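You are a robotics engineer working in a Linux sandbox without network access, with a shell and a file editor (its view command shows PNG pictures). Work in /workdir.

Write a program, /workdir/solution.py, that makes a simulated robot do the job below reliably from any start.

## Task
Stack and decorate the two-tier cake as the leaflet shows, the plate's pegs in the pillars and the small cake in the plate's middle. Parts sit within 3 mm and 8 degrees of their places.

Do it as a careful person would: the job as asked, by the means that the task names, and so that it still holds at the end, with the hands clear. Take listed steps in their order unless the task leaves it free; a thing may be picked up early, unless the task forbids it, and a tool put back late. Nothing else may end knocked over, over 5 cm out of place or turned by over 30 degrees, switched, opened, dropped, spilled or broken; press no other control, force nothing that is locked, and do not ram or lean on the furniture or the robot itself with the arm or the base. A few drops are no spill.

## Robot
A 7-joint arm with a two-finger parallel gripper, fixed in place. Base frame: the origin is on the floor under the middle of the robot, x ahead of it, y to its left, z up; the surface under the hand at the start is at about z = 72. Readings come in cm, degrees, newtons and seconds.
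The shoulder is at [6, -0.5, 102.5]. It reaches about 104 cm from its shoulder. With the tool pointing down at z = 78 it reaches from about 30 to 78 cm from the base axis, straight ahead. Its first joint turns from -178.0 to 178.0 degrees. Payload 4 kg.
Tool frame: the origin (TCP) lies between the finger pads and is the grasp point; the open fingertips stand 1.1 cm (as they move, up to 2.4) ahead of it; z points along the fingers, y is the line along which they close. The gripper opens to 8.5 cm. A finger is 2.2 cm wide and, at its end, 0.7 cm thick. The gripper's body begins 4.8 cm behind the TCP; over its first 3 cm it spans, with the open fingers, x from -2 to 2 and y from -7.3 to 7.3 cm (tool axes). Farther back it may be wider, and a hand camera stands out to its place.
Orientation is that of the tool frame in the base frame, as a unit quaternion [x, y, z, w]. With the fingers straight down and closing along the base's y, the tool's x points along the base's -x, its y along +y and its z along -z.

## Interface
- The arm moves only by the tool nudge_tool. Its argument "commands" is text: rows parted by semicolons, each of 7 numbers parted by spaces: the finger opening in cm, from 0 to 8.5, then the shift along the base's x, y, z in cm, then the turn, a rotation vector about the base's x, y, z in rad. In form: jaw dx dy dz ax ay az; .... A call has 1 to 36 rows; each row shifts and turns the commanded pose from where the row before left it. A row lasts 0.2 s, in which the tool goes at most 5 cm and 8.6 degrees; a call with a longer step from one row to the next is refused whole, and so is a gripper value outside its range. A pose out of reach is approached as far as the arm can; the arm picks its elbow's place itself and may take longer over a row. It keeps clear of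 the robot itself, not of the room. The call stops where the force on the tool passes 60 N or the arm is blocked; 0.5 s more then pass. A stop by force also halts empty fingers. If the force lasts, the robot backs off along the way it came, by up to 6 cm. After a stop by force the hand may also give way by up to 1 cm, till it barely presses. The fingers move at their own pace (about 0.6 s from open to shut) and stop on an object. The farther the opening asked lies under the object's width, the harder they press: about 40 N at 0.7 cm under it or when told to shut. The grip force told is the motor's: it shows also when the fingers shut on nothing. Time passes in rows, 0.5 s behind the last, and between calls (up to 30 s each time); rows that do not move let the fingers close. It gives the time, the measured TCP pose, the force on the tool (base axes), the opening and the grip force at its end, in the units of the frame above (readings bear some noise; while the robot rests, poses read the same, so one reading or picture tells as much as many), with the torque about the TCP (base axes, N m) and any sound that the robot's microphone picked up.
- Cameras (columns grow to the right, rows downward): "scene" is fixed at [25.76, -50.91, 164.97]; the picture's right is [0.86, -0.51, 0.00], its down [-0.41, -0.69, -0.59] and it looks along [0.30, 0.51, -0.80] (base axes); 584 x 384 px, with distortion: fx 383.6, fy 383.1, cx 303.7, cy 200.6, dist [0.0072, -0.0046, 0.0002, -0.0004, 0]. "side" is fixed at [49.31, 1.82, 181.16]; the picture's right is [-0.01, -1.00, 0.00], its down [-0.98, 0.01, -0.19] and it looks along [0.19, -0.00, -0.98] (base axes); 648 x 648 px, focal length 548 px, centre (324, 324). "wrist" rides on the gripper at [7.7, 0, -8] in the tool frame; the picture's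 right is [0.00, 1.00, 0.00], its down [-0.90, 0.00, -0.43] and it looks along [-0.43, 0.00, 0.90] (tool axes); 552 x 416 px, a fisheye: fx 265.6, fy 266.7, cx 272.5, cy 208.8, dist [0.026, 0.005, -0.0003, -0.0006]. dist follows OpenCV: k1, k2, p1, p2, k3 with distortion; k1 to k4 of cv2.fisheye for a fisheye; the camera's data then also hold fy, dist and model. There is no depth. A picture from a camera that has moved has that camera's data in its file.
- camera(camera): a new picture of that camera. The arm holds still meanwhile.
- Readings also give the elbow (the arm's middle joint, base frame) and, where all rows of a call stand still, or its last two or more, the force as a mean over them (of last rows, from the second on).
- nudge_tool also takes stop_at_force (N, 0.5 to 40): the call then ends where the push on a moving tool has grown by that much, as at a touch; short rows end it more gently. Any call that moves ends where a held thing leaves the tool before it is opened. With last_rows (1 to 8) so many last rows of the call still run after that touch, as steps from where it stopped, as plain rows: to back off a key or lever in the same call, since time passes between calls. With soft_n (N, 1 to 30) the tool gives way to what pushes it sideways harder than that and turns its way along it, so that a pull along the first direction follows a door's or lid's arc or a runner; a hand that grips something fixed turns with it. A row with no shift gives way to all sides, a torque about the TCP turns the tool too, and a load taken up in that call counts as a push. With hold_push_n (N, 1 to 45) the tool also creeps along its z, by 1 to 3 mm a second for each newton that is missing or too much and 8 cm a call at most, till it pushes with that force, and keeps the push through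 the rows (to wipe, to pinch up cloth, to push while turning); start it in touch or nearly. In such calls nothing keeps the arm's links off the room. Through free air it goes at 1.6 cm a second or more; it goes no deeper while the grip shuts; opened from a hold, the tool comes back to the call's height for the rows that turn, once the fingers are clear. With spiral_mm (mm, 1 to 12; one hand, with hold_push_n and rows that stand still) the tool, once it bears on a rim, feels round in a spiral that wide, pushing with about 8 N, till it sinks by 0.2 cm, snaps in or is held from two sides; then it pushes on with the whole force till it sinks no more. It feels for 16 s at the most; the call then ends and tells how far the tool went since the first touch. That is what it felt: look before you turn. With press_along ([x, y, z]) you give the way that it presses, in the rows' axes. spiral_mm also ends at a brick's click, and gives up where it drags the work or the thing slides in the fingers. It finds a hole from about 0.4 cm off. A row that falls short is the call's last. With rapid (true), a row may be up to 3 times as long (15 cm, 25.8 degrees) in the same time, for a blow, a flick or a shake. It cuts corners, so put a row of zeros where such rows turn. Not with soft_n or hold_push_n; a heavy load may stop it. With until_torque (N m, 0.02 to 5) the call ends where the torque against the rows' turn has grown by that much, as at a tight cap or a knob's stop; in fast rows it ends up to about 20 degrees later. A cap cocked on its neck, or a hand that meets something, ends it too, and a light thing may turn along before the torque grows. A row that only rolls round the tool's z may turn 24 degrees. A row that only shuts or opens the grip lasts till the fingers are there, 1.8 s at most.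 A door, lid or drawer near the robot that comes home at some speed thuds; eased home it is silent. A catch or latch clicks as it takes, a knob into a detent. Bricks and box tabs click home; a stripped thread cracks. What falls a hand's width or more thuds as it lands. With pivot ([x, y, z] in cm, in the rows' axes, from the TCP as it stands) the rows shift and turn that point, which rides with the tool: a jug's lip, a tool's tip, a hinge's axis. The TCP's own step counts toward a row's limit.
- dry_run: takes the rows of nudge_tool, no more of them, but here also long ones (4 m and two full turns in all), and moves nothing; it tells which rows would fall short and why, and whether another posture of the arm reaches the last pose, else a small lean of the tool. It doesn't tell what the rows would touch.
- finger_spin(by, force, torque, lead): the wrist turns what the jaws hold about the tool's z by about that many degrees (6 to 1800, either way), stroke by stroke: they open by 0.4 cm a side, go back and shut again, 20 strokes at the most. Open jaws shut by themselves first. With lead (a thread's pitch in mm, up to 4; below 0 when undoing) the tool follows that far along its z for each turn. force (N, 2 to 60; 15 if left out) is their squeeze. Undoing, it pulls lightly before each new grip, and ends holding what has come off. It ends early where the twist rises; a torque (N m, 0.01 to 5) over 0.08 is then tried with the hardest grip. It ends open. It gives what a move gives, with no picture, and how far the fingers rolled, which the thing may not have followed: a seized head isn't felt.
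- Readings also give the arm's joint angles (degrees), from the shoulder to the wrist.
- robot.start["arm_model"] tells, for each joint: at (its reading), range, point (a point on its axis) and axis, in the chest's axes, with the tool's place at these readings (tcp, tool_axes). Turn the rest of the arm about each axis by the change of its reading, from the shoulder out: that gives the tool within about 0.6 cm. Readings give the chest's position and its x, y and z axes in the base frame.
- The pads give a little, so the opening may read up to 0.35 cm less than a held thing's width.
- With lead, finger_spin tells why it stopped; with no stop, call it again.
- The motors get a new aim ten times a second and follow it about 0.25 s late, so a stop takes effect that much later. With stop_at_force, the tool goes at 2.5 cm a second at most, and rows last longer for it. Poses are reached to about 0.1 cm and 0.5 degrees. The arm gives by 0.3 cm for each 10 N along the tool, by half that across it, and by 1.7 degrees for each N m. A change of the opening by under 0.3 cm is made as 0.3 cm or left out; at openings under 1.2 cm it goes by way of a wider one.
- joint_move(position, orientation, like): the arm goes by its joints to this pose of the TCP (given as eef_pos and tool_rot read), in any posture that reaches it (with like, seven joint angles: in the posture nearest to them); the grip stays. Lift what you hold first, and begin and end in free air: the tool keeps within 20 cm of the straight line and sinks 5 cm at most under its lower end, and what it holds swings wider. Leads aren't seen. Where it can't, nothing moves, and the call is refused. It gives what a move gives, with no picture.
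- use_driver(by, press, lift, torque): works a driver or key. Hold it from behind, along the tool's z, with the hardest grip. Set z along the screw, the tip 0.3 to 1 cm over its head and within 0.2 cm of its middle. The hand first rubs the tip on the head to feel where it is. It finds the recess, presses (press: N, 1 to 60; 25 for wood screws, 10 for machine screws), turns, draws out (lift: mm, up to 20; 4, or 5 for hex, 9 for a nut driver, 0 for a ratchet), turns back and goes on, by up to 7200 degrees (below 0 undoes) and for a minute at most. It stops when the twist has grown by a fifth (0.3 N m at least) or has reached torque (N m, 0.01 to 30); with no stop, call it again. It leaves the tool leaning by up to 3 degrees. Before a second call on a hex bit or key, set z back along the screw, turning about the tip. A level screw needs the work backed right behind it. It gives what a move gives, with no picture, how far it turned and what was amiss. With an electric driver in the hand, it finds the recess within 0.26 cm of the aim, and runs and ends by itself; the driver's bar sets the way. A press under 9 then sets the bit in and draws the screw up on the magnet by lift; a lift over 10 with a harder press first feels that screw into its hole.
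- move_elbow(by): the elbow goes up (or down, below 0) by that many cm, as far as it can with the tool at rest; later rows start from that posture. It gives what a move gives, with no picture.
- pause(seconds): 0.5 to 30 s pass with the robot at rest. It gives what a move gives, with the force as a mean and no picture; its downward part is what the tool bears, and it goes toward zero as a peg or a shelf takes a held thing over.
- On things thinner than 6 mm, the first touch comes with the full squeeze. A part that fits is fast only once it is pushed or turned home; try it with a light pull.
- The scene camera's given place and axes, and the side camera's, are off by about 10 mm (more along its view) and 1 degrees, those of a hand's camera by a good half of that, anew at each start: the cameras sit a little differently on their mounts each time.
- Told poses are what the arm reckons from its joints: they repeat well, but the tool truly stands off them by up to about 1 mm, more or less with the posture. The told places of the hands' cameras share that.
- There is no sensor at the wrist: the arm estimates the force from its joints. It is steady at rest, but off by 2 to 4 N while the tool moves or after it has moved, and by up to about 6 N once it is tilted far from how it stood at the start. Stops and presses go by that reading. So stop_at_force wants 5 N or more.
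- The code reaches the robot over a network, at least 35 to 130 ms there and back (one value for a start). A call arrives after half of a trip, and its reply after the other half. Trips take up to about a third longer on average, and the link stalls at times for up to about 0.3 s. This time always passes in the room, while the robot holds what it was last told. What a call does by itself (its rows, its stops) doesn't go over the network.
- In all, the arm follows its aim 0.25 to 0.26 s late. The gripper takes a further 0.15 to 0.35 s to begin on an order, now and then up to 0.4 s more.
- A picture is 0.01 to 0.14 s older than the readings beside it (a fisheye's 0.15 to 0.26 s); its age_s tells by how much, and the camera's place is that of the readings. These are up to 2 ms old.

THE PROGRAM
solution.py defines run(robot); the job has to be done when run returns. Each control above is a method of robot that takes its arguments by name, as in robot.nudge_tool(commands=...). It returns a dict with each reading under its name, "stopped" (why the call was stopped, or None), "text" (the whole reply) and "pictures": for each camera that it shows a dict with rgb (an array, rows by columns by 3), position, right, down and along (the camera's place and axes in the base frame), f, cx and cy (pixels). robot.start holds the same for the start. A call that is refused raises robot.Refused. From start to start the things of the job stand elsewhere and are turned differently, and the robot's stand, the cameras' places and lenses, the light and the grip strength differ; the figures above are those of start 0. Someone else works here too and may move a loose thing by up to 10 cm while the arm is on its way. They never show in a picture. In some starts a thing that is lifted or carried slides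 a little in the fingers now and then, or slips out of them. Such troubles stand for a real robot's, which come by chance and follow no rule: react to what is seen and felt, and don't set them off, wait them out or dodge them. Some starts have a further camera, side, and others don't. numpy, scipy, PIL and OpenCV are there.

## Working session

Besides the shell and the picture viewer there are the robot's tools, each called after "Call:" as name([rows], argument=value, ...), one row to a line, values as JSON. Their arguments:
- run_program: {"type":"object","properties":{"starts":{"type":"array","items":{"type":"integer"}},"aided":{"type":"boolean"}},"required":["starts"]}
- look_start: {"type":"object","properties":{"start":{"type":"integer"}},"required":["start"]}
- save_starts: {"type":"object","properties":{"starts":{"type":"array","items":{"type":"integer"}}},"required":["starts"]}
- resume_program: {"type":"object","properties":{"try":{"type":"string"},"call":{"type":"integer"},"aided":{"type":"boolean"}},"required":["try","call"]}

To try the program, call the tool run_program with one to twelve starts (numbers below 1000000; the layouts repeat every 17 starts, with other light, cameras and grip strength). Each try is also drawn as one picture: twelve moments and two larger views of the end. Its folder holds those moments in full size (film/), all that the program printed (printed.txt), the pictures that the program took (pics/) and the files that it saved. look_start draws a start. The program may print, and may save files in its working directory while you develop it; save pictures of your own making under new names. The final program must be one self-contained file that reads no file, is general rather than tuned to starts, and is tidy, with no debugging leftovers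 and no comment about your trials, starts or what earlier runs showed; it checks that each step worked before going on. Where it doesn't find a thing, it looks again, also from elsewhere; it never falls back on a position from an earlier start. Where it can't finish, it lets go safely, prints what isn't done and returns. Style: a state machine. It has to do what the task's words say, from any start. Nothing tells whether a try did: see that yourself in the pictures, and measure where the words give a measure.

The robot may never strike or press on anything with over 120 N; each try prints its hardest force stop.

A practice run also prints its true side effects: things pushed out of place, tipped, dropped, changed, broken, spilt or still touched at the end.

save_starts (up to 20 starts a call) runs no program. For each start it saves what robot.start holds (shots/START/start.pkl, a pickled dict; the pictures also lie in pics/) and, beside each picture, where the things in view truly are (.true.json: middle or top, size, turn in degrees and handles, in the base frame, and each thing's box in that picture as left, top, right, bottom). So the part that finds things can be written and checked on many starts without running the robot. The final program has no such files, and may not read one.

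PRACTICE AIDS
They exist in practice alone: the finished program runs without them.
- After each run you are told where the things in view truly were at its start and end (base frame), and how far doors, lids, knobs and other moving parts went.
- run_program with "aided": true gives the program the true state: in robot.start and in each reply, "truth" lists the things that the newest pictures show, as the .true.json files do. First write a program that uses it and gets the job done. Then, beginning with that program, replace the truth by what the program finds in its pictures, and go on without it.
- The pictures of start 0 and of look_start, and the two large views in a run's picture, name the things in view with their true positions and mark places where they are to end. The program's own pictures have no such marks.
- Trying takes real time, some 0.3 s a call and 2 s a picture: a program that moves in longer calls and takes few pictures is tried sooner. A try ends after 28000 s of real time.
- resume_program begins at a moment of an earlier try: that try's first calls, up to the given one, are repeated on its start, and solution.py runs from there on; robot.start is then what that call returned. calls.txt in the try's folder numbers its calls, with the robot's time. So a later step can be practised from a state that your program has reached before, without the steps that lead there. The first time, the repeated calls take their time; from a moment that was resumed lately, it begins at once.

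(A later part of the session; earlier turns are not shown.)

View /workdir/v/leaf0.png

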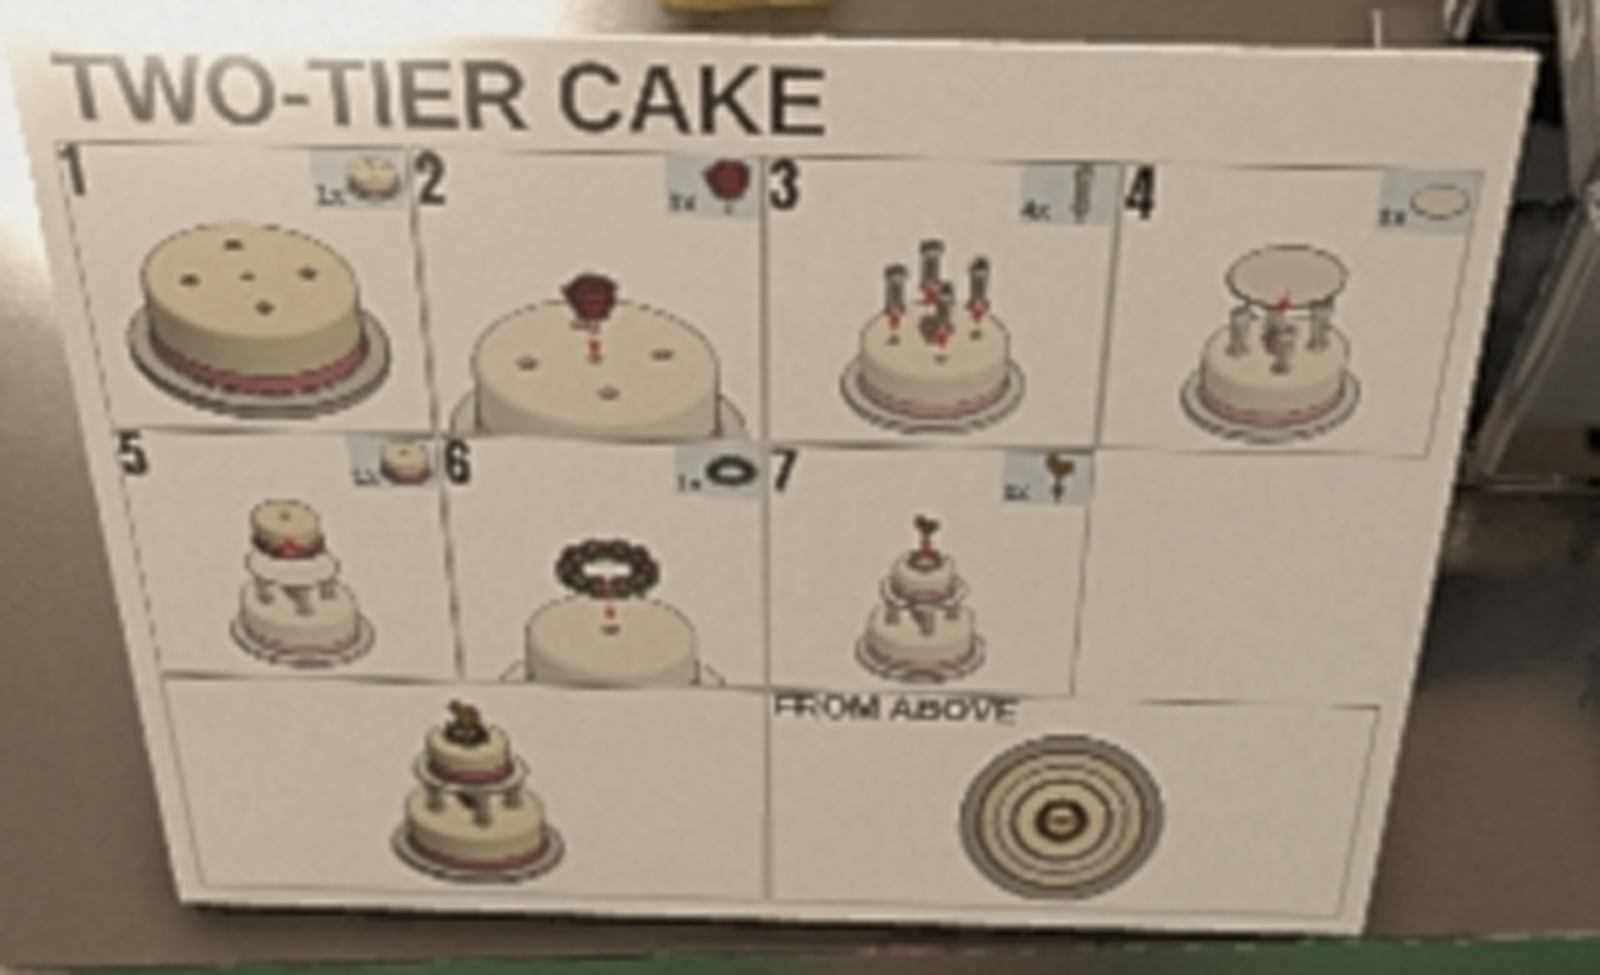

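View /workdir/v/mat0.png

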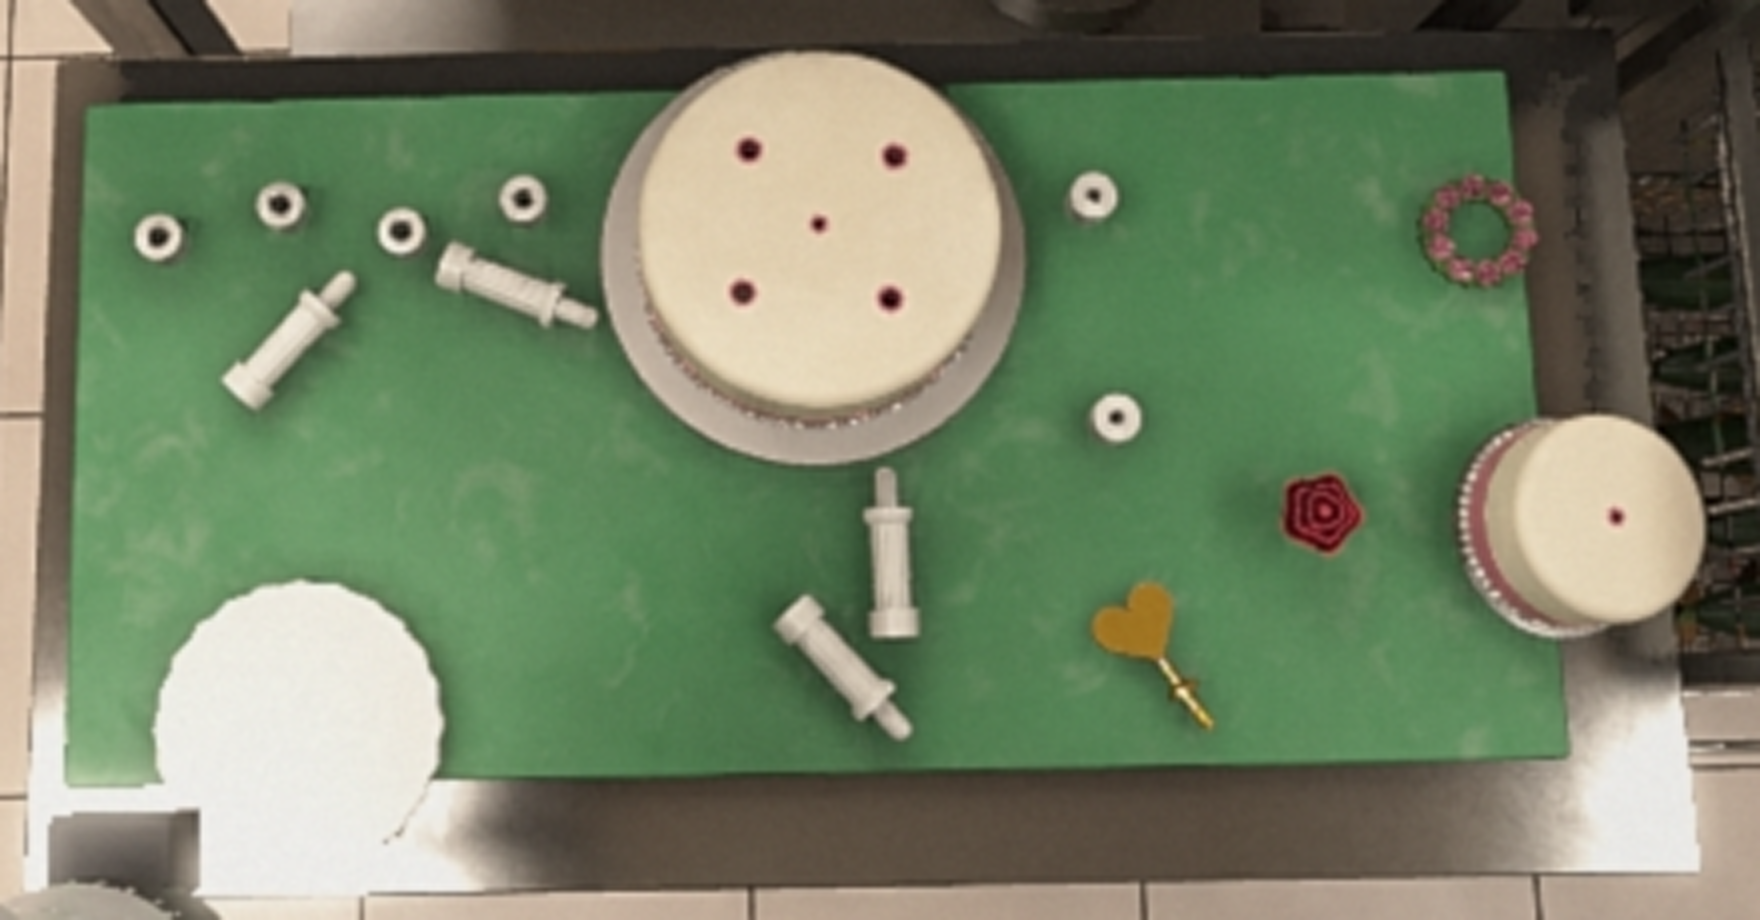

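View /workdir/v/side0.png

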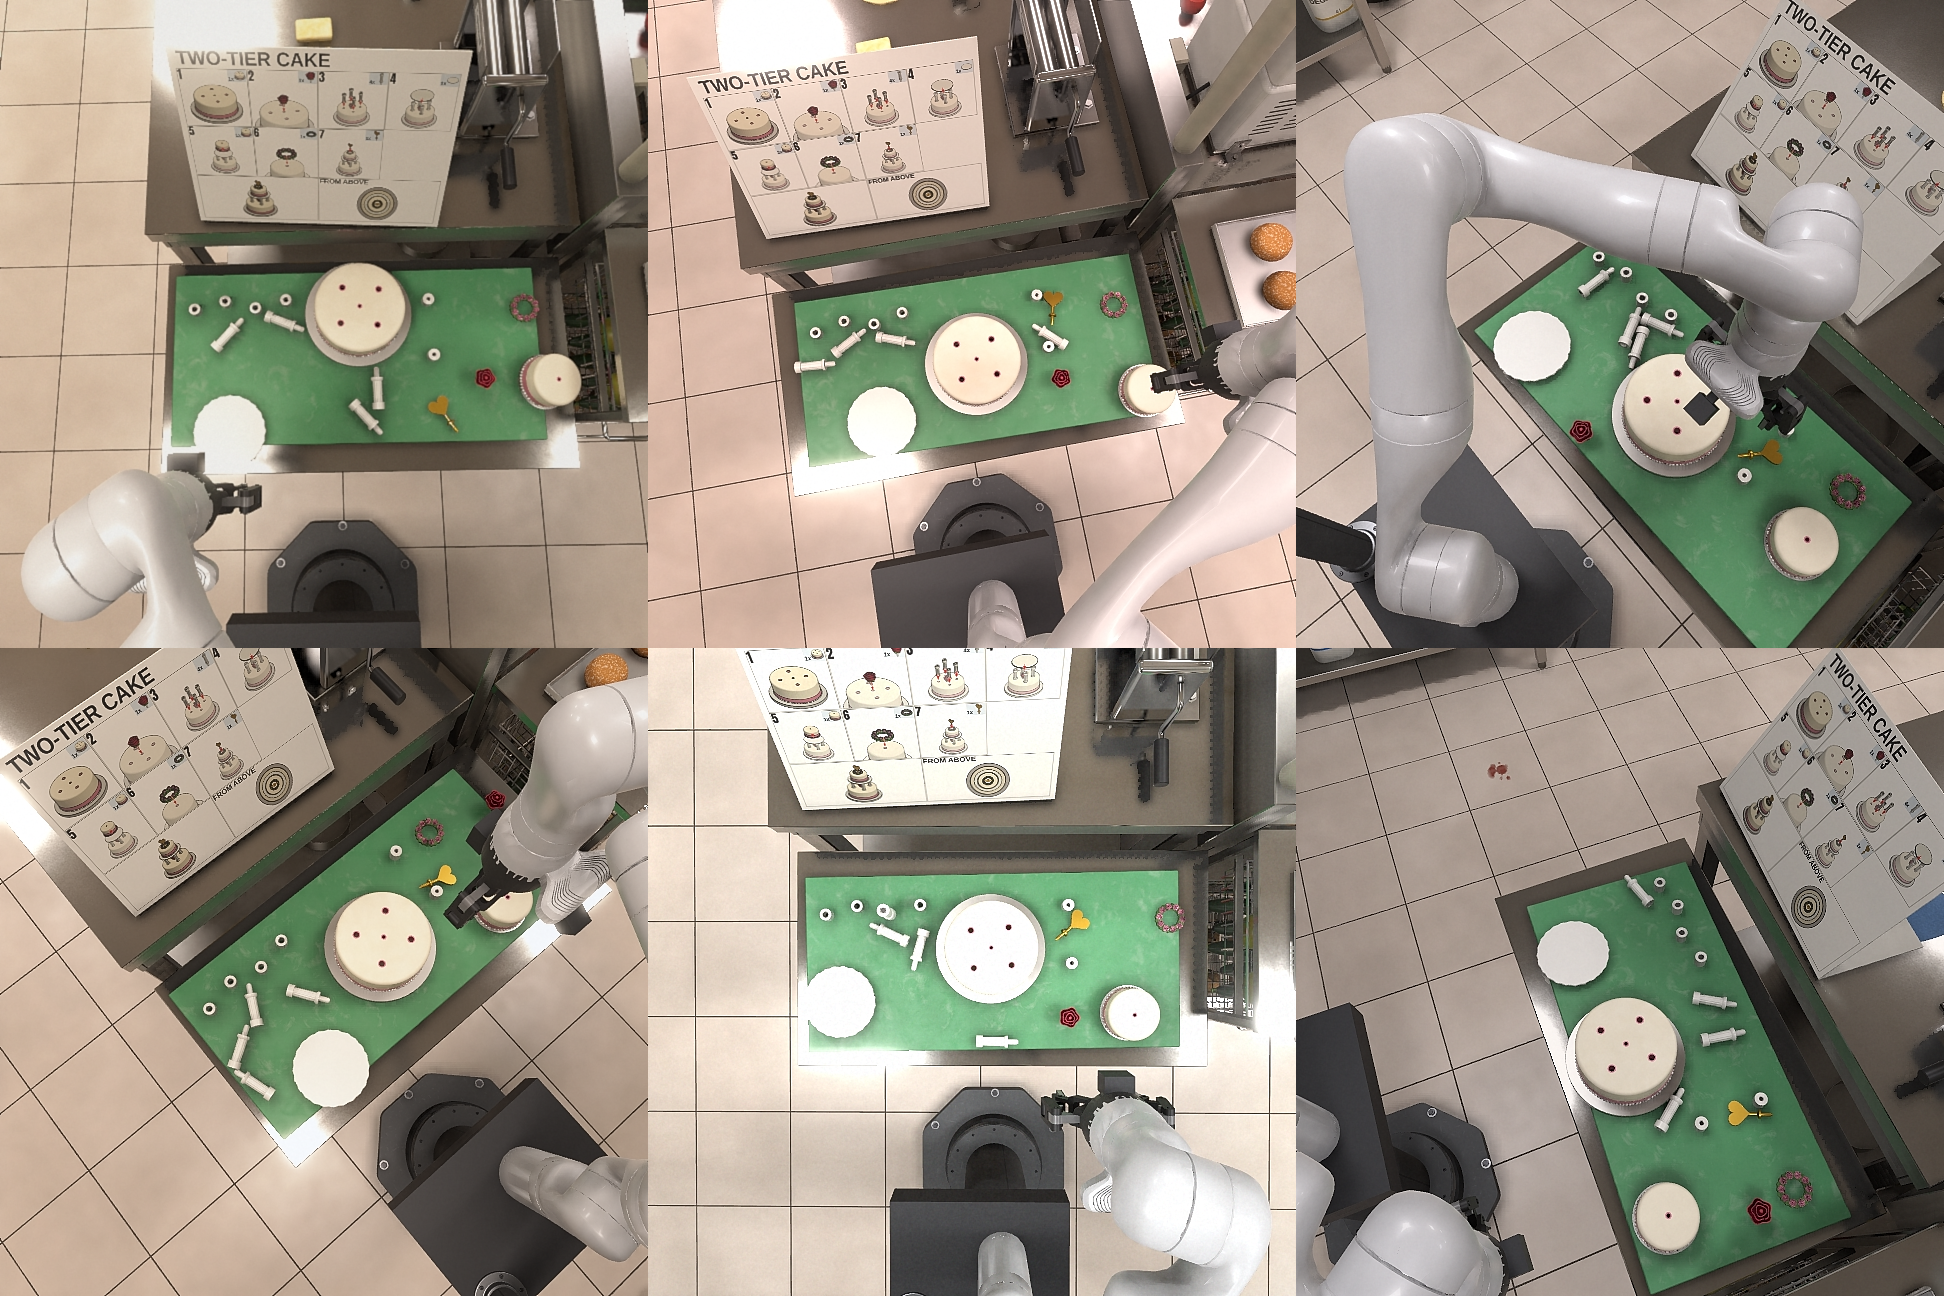

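View /workdir/v/side1.png

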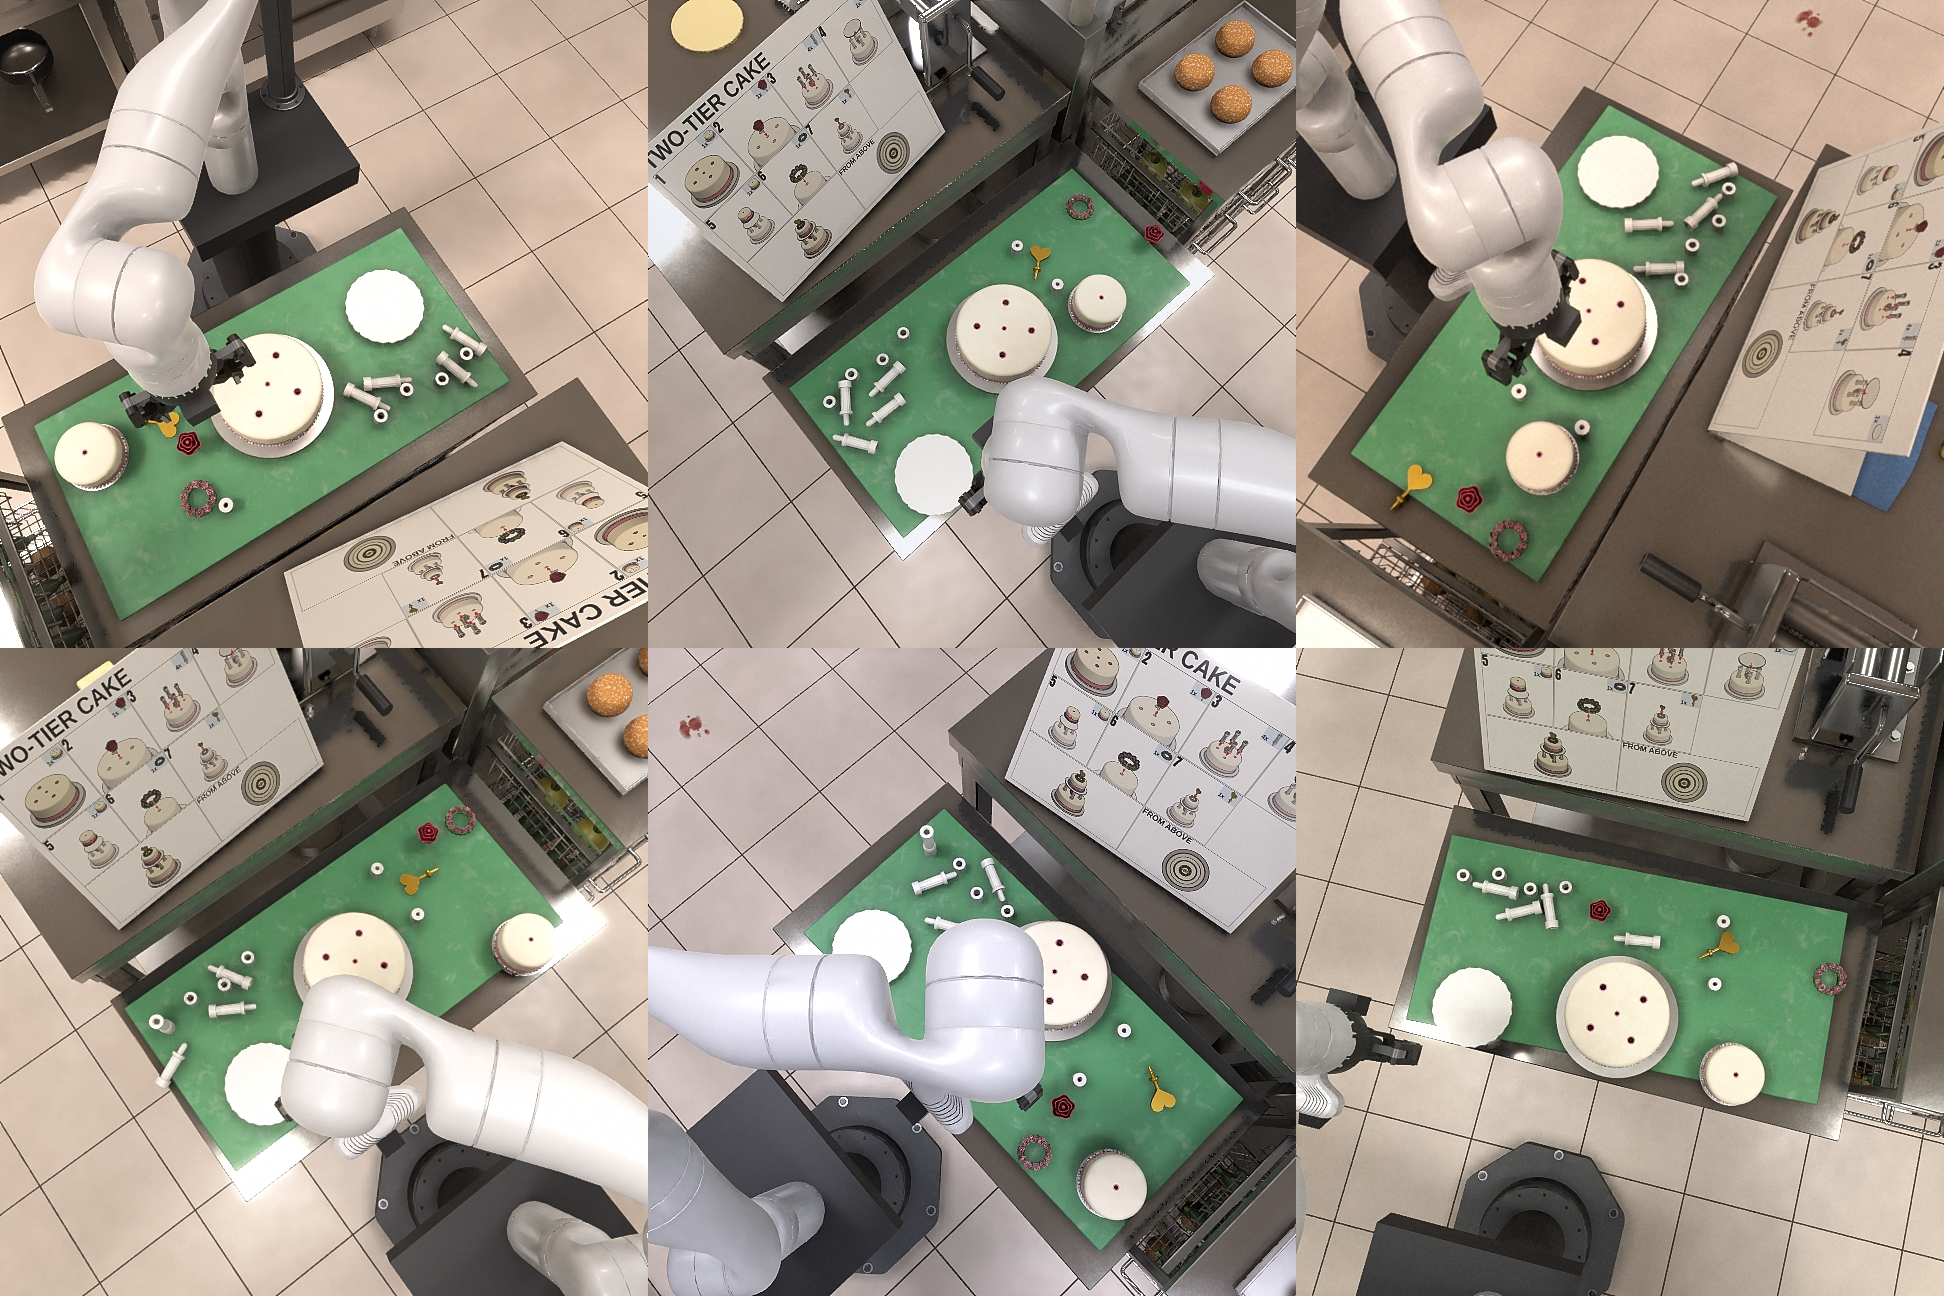

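View /workdir/v/side2.png

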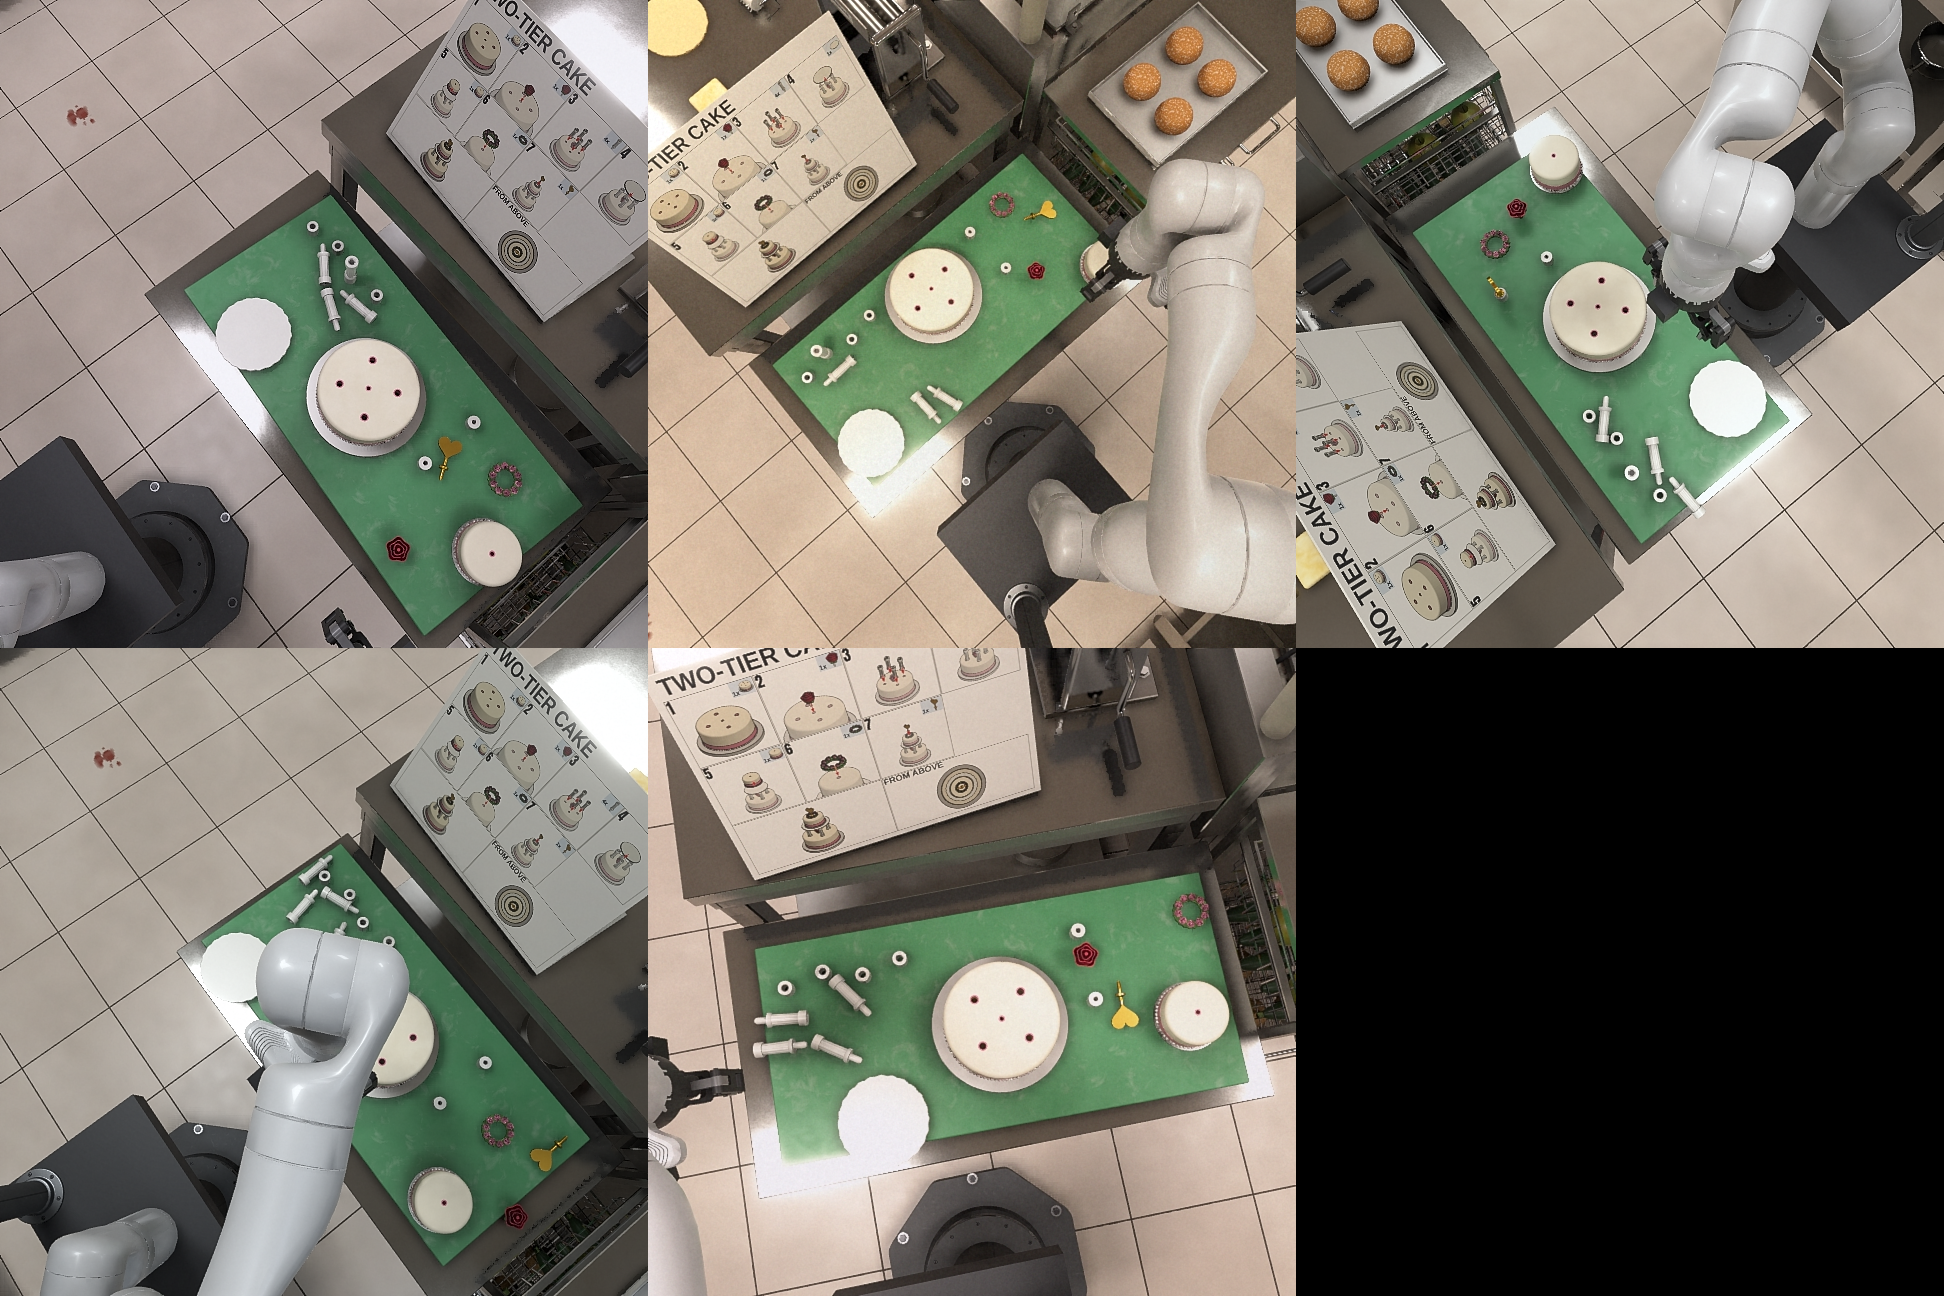

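Call:
look_start(start=14)

```text
t: 0.0
eef_pos: [45.75, 4.44, 102.67]
tool_rot: [0.0, 1.0, 0.0, 0.0]
contact_force: [0.0, 0.0, 0.0]
torque: [0.0, 0.0, 0.0]
finger_gap: 8.53
gripper_force: 0.0
joint angles: [-40.5, 30.1, -72.7, 92.6, 29.1, 79.2, 144.2]
elbow: [20.99, -14.08, 139.2]
chest position: [0.02, 0.01, 102.47]
chest axes: [[1.0, -0.0002, 0.0], [0.0002, 1.0, 0.0], [0.0, 0.0, 1.0]]
pictures: runs/002_start14/pics/000_scene.png, runs/002_start14/pics/000_wrist.png, runs/002_start14/pics/000_side.png
```

View /workdir/runs/002_start14/pics/000_wrist.png

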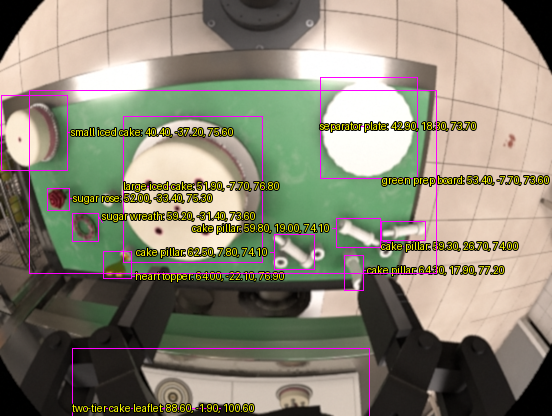

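View /workdir/runs/002_start14/pics/000_scene.png

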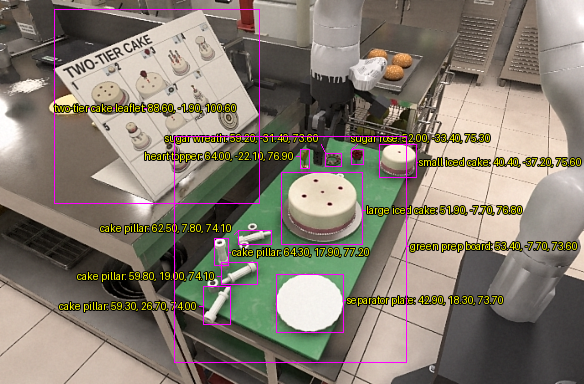

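```bash
cd /workdir; python3 -c "
import json,pickle,numpy as np
np.set_printoptions(precision=3,suppress=True,linewidth=200)
for s in range(17):
    d=pickle.load(open(f'shots/{s}/start.pkl','rb'))
    w=d['pictures']['wrist']
    R=np.array([[-1,0,0],[0,1,0],[0,0,-1.]])
    print(s,R.T@(w['position']-d['eef_pos']),R.T@w['right'],R.T@w['along'],w['f'],w['fy'],w['cx'],w['cy'],w['dist'],w['rgb'].shape,w['model'], d['pictures']['scene']['rgb'].shape,d['pictures']['scene']['f'])
print(json.load(open('shots/2/pics/000_side.true.json')))
"
```

```text
0 [ 7.69  0.04 -8.03] [ 0.001  1.    -0.   ] [-0.43   0.001  0.903] 265.6 266.7 272.5 208.8 [ 0.026  0.005 -0.    -0.001] (416, 552, 3) fisheye (384, 584, 3) 383.6
1 [ 7.67  0.01 -8.04] [0.001 1.    0.001] [-0.429 -0.     0.903] 265.6 266.7 272.5 208.8 [ 0.026  0.005 -0.    -0.001] (416, 552, 3) fisheye (384, 584, 3) 530.1
2 [ 7.7   0.02 -8.05] [-0.001  1.    -0.003] [-0.43   0.003  0.903] 265.6 266.7 272.5 208.8 [ 0.026  0.005 -0.    -0.001] (416, 552, 3) fisheye (384, 584, 3) 385.3
3 [ 7.65  0.05 -8.05] [-0.003  1.    -0.001] [-0.429 -0.001  0.903] 265.6 266.7 272.5 208.8 [ 0.026  0.005 -0.    -0.001] (416, 552, 3) fisheye (384, 584, 3) 530.1
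4 [ 7.66 -0.03 -8.02] [-0.     1.    -0.001] [-0.431  0.     0.902] 265.6 266.7 272.5 208.8 [ 0.026  0.005 -0.    -0.001] (416, 552, 3) fisheye (384, 584, 3) 404.9
5 [ 7.68  0.04 -8.04] [-0.002  1.    -0.002] [-0.43   0.001  0.903] 265.6 266.7 272.5 208.8 [ 0.026  0.005 -0.    -0.001] (416, 552, 3) fisheye (384, 584, 3) 427.3
6 [ 7.71 -0.02 -8.02] [ 0.     1.    -0.001] [-0.432  0.001  0.902] 265.6 266.7 272.5 208.8 [ 0.026  0.005 -0.    -0.001] (416, 552, 3) fisheye (384, 584, 3) 414.0
7 [ 7.67 -0.04 -8.07] [-0.001  1.     0.002] [-0.429 -0.002  0.903] 265.6 266.7 272.5 208.8 [ 0.026  0.005 -0.    -0.001] (416, 552, 3) fisheye (384, 584, 3) 372.6
8 [ 7.68  0.04 -8.03] [-0.001  1.    -0.   ] [-0.431 -0.     0.902] 265.6 266.7 272.5 208.8 [ 0.026  0.005 -0.    -0.001] (416, 552, 3) fisheye (384, 584, 3) 413.6
9 [ 7.72  0.02 -8.01] [-0.  1.  0.] [-0.433 -0.     0.901] 265.6 266.7 272.5 208.8 [ 0.026  0.005 -0.    -0.001] (416, 552, 3) fisheye (384, 584, 3) 393.6
10 [ 7.41 -0.01 -7.36] [0.001 1.    0.001] [-0.431 -0.     0.903] 265.6 266.7 272.5 208.8 [ 0.026  0.005 -0.    -0.001] (416, 552, 3) fisheye (384, 584, 3) 376.6
11 [ 7.66 -0.02 -8.05] [ 0.     1.    -0.001] [-0.431  0.001  0.902] 265.6 266.7 272.5 208.8 [ 0.026  0.005 -0.    -0.001] (416, 552, 3) fisheye (384, 584, 3) 401.6
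12 [ 7.73  0.01 -8.  ] [ 0.001  1.    -0.   ] [-0.43   0.     0.903] 265.6 266.7 272.5 208.8 [ 0.026  0.005 -0.    -0.001] (416, 552, 3) fisheye (384, 584, 3) 530.1
13 [ 7.65  0.03 -8.03] [-0.001  1.    -0.   ] [-0.431 -0.     0.902] 265.6 266.7 272.5 208.8 [ 0.026  0.005 -0.    -0.001] (416, 552, 3) fisheye (384, 584, 3) 379.3
14 [ 7.69  0.04 -8.04] [-0.001  1.    -0.001] [-0.431  0.     0.902] 265.6 266.7 272.5 208.8 [ 0.026  0.005 -0.    -0.001] (416, 552, 3) fisheye (384, 584, 3) 380.3
15 [ 7.72  0.02 -8.01] [-0.005  1.    -0.001] [-0.432 -0.001  0.902] 265.6 266.7 272.5 208.8 [ 0.026  0.005 -0.    -0.001] (416, 552, 3) fisheye (384, 584, 3) 530.1
16 [ 7.68 -0.04 -8.02] [0.001 1.    0.001] [-0.428 -0.     0.903] 265.6 266.7 272.5 208.8 [ 0.026  0.005 -0.    -0.001] (416, 552, 3) fisheye (384, 584, 3) 423.9
{'time_s': 0.0, 'things': [{'name': 'large iced cake', 'centre': [45.3, 1.2, 76.8], 'size': [21.0, 21.0, 7.7], 'yaw': -89.0, 'tilt': 0, 'foot_top_z': [73.0, 80.7], 'box': [315, 354, 440, 479]}, {'name': 'cake pillar', 'centre': [52.5, 29.5, 74.1], 'size': [2.3, 2.3, 8.0], 'yaw': -90.0, 'tilt': 91, 'foot_top_z': [72.6, 75.7], 'box': [281, 267, 319, 298]}, {'name': 'cake pillar', 'centre': [51.0, 18.2, 74.1], 'size': [2.3, 2.3, 8.0], 'yaw': -61.0, 'tilt': 91, 'foot_top_z': [72.6, 75.7], 'box': [322, 307, 346, 348]}, {'name': 'cake pillar', 'centre': [55.2, 14.4, 74.1], 'size': [2.3, 2.3, 8.0], 'yaw': -158.0, 'tilt': 91, 'foot_top_z': [72.6, 75.7], 'box': [344, 312, 388, 338]}, {'name': 'cake pillar', 'centre': [48.8, 14.3, 74.1], 'size': [2.3, 2.3, 8.0], 'yaw': 121.0, 'tilt': 91, 'foot_top_z': [72.6, 75.7], 'box': [332, 326, 354, 369]}, {'name': 'sugar rose', 'centre': [31.4, 8.6, 75.3], 'size': [3.6, 3.6, 4.7], 'yaw': 9.0, 'tilt': 0, 'foot_top_z': [73.0, 77.7], 'box':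 [273, 420, 297, 443]}, {'name': 'separator plate', 'centre': [35.2, 26.9, 73.7], 'size': [13.6, 13.6, 1.5], 'yaw': 101.0, 'tilt': 0, 'foot_top_z': [73.0, 74.5], 'box': [197, 311, 275, 382]}, {'name': 'small iced cake', 'centre': [45.7, -26.5, 75.6], 'size': [10.6, 10.6, 5.3], 'yaw': -171.0, 'tilt': 0, 'foot_top_z': [73.0, 78.3], 'box': [468, 507, 543, 581]}, {'name': 'sugar wreath', 'centre': [57.7, -26.4, 73.6], 'size': [5.6, 5.6, 1.2], 'yaw': 110.0, 'tilt': 0, 'foot_top_z': [73.0, 74.2], 'box': [533, 473, 570, 510]}, {'name': 'heart topper', 'centre': [51.4, -12.9, 73.7], 'size': [4.2, 1.6, 7.3], 'yaw': 56.0, 'tilt': 96, 'foot_top_z': [72.5, 74.8], 'box': [442, 439, 487, 465]}, {'name': 'green prep board', 'centre': [46.8, 1.2, 73.6], 'size': [72.0, 34.0, 3.2], 'yaw': -89.0, 'tilt': 0, 'foot_top_z': [72.0, 75.2], 'box': [178, 246, 616, 648]}, {'name': 'pasta roller crank', 'centre': [80.3, -24.5, 92.8], 'handles': [[78.8, -24.5, 91.5]], 'moves': 'turns', 'axis': [-1.0, 0.0, 0.0], 'pivot': [86.8, -24.5, 100.0], 'now': -0.0, 'shut_open': [0.0, 360.0]}, {'name': 'two-tier cake leaflet', 'centre': [84.5, 10.3, 100.7], 'size': [42.0, 19.3, 26.5], 'yaw': -96.0, 'tilt': 1, 'foot_top_z': [87.2, 114.2], 'box': [395, 0, 648, 326]}]}
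```

```bash
mkdir -p /workdir/dev && cd /workdir && cat > dev/lib0.py <<'EOF'
import numpy as np, pickle, math
from scipy.spatial.transform import Rotation as Rot
np.set_printoptions(precision=2, suppress=True, linewidth=200)
def unit(v):
    v=np.asarray(v,float); return v/np.linalg.norm(v)
def frame(z,x):
    z=unit(z); x=np.asarray(x,float); x=unit(x-z*(x@z)); return np.column_stack([x,np.cross(z,x),z])
DOWN=frame([0,0,-1],[-1,0,0])
class Arm:
    def __init__(s,robot):
        s.r=robot; s.take(robot.start); s.jaw=8.5; s.shots=[]
    def take(s,rep):
        s.rep=rep; s.p=np.array(rep['eef_pos'],float); s.R=Rot.from_quat(rep['tool_rot']).as_matrix()
        return rep
    def rows(s,p0,R0,p1,R1,jaw,step=4.5,turn=8):
        d=np.asarray(p1)-p0; w=Rot.from_matrix(R1@R0.T).as_rotvec()
        n=max(1,int(np.ceil(max(np.linalg.norm(d)/step,np.degrees(np.linalg.norm(w))/turn))))
        return [[jaw,*(d/n),*(w/n)]]*n
    def send(s,rows,**kw):
        for i in range(0,len(rows),36):
            rep=s.take(s.r.nudge_tool(commands='; '.join(' '.join('%.4f'%v for v in r) for r in rows[i:i+36]),**kw))
            if rep['stopped']: print('STOP',rep['stopped']); break
        return rep
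    def go(s,p=None,R=None,jaw=None,step=4.5,turn=8,**kw):
        if jaw is not None: s.jaw=jaw
        p=s.p if p is None else np.asarray(p,float); R=s.R if R is None else R
        rep=s.send(s.rows(s.p,s.R,p,R,s.jaw,step,turn),**kw)
        print('go',p,'err',s.p-p,'%.2f'%np.degrees(Rot.from_matrix(R@s.R.T).magnitude()),'F',rep['contact_force'],'gap',rep['finger_gap'],rep['gripper_force'],'q',rep['joint angles'],'t',rep['t'])
        return rep
    def shot(s,name,cam='wrist'):
        rep=s.take(s.r.camera(camera=cam))
        s.shots.append(dict(name=name,pic=rep['pictures'][cam],p=s.p,R=s.R,truth=rep.get('truth'),gap=rep['finger_gap'],q=rep['joint angles']))
        pickle.dump(s.shots,open('shots.pkl','wb'))
        return rep
def truth(rep,name):
    t=rep['truth']
    if isinstance(t,dict): t=t.get('things',t)
    return [x for x in t if x['name']==name]
EOF
cat > dev/e1.py <<'EOF'
def run(robot):
    a=Arm(robot)
    print(type(robot.start['truth']), str(robot.start['truth'])[:600])
    T={n:[np.array(x['centre']) for x in truth(robot.start,n)] for n in ['small iced cake','sugar rose','sugar wreath','heart topper','large iced cake','separator plate','cake pillar']}
    rep=a.go(a.p+[0,0,1]); print(rep['text'], list(rep['pictures']))
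    for n in T:
        for c in T[n][:4]:
            h={'large iced cake':10,'small iced cake':9}.get(n,7)
            if n=='cake pillar': h=8
            a.go([a.p[0],a.p[1],92],DOWN)
            a.go([c[0]+3,c[1],92],DOWN)
            a.go([c[0]+3,c[1],c[2]+h]); a.shot(n+' top')
            a.go([c[0]-5,c[1],c[2]+h]); a.shot(n+' obl')
EOF
cat dev/lib0.py dev/e1.py > solution.py
```

```text
(no output)
```

Call:
run_program(starts=[14], aided=true)

```text
start 14: the program crashed; ended at 8 s after 5 calls; force stops 0; side effects: none; picture: runs/003_start14/film.png
truly, at the start (base frame, cm): large iced cake middle [51.9, -7.7, 76.8], turned -90.0 degrees; cake pillar middle [62.5, 7.8, 74.1], turned 138.0 degrees; cake pillar middle [64.3, 17.9, 77.2], turned -90.0 degrees; cake pillar middle [59.3, 26.7, 74.0], turned -177.0 degrees; cake pillar middle [59.8, 19.0, 74.1], turned -28.0 degrees; sugar rose middle [52.0, -33.4, 75.3], turned 98.0 degrees; separator plate middle [42.9, 18.3, 73.7], turned 124.0 degrees; small iced cake middle [40.4, -37.2, 75.6], turned -153.0 degrees; sugar wreath middle [59.2, -31.4, 73.6], turned -45.0 degrees; heart topper middle [64.0, -22.1, 76.9], turned -90.0 degrees; green prep board middle [53.4, -7.7, 73.6], turned -90.0 degrees; two-tier cake leaflet middle [88.6, -1.9, 100.6], turned -90.0 degrees
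truly, at the end (base frame, cm): large iced cake middle [51.9, -7.7, 76.8], turned -90.0 degrees; cake pillar middle [62.5, 7.8, 74.1], turned 138.0 degrees; cake pillar middle [64.3, 17.9, 77.2], turned -90.0 degrees; cake pillar middle [59.3, 26.7, 74.0], turned -177.0 degrees; cake pillar middle [59.8, 19.0, 74.1], turned -28.0 degrees; sugar rose middle [52.0, -33.4, 75.3], turned 98.0 degrees; separator plate middle [42.9, 18.3, 73.7], turned 124.0 degrees; small iced cake middle [40.4, -37.2, 75.6], turned -153.0 degrees; sugar wreath middle [59.2, -31.4, 73.6], turned -45.0 degrees; heart topper middle [64.0, -22.1, 76.9], turned -90.0 degrees; cooking apple middle [47.1, -62.4, 66.6], turned -8.0 degrees; sugared doughnut middle [52.8, -66.9, 88.8]; green prep board middle [53.4, -7.7, 73.6], turned -90.0 degrees; cooking apple middle [58.5, -61.7, 66.6], turned 2.0 degrees; sugared doughnut middle [62.0, -67.1, 88.8]; doughnut tray middle [57.5, -73.0, 87.8], turned -90.0 degrees
<class 'list'> [{'name': 'large iced cake', 'centre': [51.9, -7.7, 76.8], 'size': [21.0, 21.0, 7.7], 'yaw': -90.0, 'tilt': 0, 'foot_top_z': [73.0, 80.7]}, {'name': 'cake pillar', 'centre': [62.5, 7.8, 74.1], 'size': [2.3, 2.3, 8.0], 'yaw': 138.0, 'tilt': 91, 'foot_top_z': [72.6, 75.7]}, {'name': 'cake pillar', 'centre': [64.3, 17.9, 77.2], 'size': [2.3, 2.3, 8.0], 'yaw': -90.0, 'tilt': 0, 'foot_top_z': [73.2, 81.2]}, {'name': 'cake pillar', 'centre': [59.3, 26.7, 74.0], 'size': [2.3, 2.3, 8.0], 'yaw': -177.0, 'tilt': 96, 'foot_top_z': [72.4, 75.6]}, {'name': 'cake pillar', 'centre': [59.8, 19.0, 74.1], 'size
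go [ 45.75   4.44 103.67] err [0.01 0.   0.04] 0.00 F [-1.4, -0.2, 1.7] gap 8.53 0.0 q [-40.7, 29.5, -73.2, 91.2, 28.6, 80.7, 144.8] t 1.3
t: 1.3
eef_pos: [45.76, 4.44, 103.71]
tool_rot: [0.0, 1.0, 0.0, 0.0]
contact_force: [-1.4, -0.2, 1.7]
torque: [-0.05, -0.34, -0.07]
finger_gap: 8.53
gripper_force: 0.0
joint angles: [-40.7, 29.5, -73.2, 91.2, 28.6, 80.7, 144.8]
elbow: [20.73, -13.9, 139.4]
joints allow a turn about the tool's z of: [350.0, -60.0]
chest position: [0.02, 0.01, 102.47]
chest axes: [[1.0, 0.0, 0.0], [0.0, 1.0, 0.0], [0.0, 0.0, 1.0]] []
go [45.76  4.44 92.  ] err [ 0.    0.05 -0.1 ] 0.16 F [-0.2, -0.9, 0.9] gap 8.53 0.1 q [-35.8, 36.8, -65.2, 104.7, 37.3, 63.6, 137.0] t 2.5
go [ 43.4 -37.2  92. ] err [0.07 0.   0.13] 0.00 F [-2.2, -1.2, 0.3] gap 8.53 0.1 q [-77.5, 75.1, -103.5, 78.6, 77.5, 105.8, 175.3] t 6.1
go [ 43.4 -37.2  84.6] err [-0.13 -0.05  0.01] 0.00 F [0.0, 0.4, 0.9] gap 8.53 0.1 q [-79.4, 79.2, -96.3, 84.4, 79.8, 97.2, 173.8] t 7.9
Traceback (most recent call last):
  File "solution.py", line 50, in run
    a.go([c[0]+3,c[1],c[2]+h]); a.shot(n+' top')
                                ~~~~~~^^^^^^^^^^
  File "solution.py", line 31, in shot
    rep=s.take(s.r.camera(camera=cam))
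  File "solution.py", line 13, in take
    s.rep=rep; s.p=np.array(rep['eef_pos'],float); s.R=Rot.from_quat(rep['tool_rot']).as_matrix()
                            ~~~^^^^^^^^^^^
KeyError: 'eef_pos'
```

```bash
cd /workdir && cat >> dev/lib0.py <<'EOF'

def rodrigues(axis,ang):
    x,y,z=axis; K=np.array([[0,-z,y],[z,0,-x],[-y,x,0]])
    return np.eye(3)+math.sin(ang)*K+(1-math.cos(ang))*K@K
class Kin:
    def __init__(s,start):
        m=start['arm_model']; c=np.array(start['chest position'],float)
        s.q0=np.radians(m['at']); s.pt=np.array(m['point'],float)+c; s.ax=np.array([unit(v) for v in m['axis']])
        s.tcp=np.array(m['tcp'],float)+c; s.R0=Rot.from_quat(start['tool_rot']).as_matrix(); s.lim=np.radians(m['range'])
    def fk(s,q):
        R=np.eye(3); t=np.zeros(3); P=[];A=[]
        for i in range(7):
            P.append(R@s.pt[i]+t); A.append(R@s.ax[i])
            Ri=rodrigues(s.ax[i],q[i]-s.q0[i]); t=R@(s.pt[i]-Ri@s.pt[i])+t; R=R@Ri
        return R@s.tcp+t,R@s.R0,np.array(P),np.array(A)
    def ik(s,p,R,q):
        q=np.array(q,float)
        for it in range(60):
            pp,RR,P,A=s.fk(q)
            e=np.r_[p-pp,30*Rot.from_matrix(R@RR.T).as_rotvec()]
            if np.linalg.norm(e)<0.02: return q
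            J=np.vstack([np.cross(A,pp-P).T,30*A.T]); J[:,2]*=0.2
            dq=J.T@np.linalg.solve(J@J.T+np.eye(6)*2,e); dq[2]*=0.2
            q=np.clip(q+dq*min(1,0.4/np.abs(dq).max()),s.lim[:,0]+.03,s.lim[:,1]-.03)
        return None
    def best(s,p,R):
        az=math.atan2(p[1],p[0]-6); sols=[]
        for q5 in (0,-1.5,1.5):
          for q6 in (1.2,-1.0):
            for q7 in (-2,0,2):
                q=s.ik(np.array(p,float),R,[az,.6,0,1.3,q5,q6,q7])
                if q is not None: sols.append(q)
        if not sols: return None
        return min(sols,key=lambda q:abs(q[2])*2+abs(q[4])+max(0,abs(q[6])-2.6)*3)
def jmove(a,k,p,R):
    q=k.best(p,R)
    if q is None: print('no ik',p); return False
    try: rep=a.take(a.r.joint_move(position=[float(v) for v in p],orientation=[float(v) for v in Rot.from_matrix(R).as_quat()],like=[float(v) for v in np.degrees(q)]))
    except a.r.Refused as e:
        print('refused',e); return False
    print('jmove',np.degrees(q),rep['joint angles'],a.p-p,rep['t'],rep['stopped']); return True
EOF
sed -i 's/rep=s.take(s.r.camera(camera=cam))/rep=s.r.camera(camera=cam)/; s/gap=rep\[.finger_gap.\],q=rep\[.joint angles.\]/gap=s.rep["finger_gap"],q=s.rep["joint angles"]/' dev/lib0.py
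cat > dev/e1.py <<'EOF'
def run(robot):
    a=Arm(robot); k=Kin(robot.start)
    T={n:[np.array(x['centre']) for x in truth(robot.start,n)] for n in ['small iced cake','sugar rose','sugar wreath','heart topper','large iced cake','separator plate','cake pillar']}
    D=frame([0,0,-1],[1,0,0])
    jmove(a,k,a.p,D)
    for n in T:
        for c in T[n][:4]:
            h={'large iced cake':10,'small iced cake':9}.get(n,7)
            if n=='cake pillar': h=8
            a.go([a.p[0],a.p[1],92],D)
            a.go([c[0]-3,c[1],92],D)
            a.go([c[0]-3,c[1],c[2]+h]); r=a.shot(n+' top')
            a.go([c[0]+3,c[1],c[2]+h]); a.shot(n+' obl')
    print(r['text'],list(r))
EOF
cat dev/lib0.py dev/e1.py > solution.py
```

```text
(no output)
```

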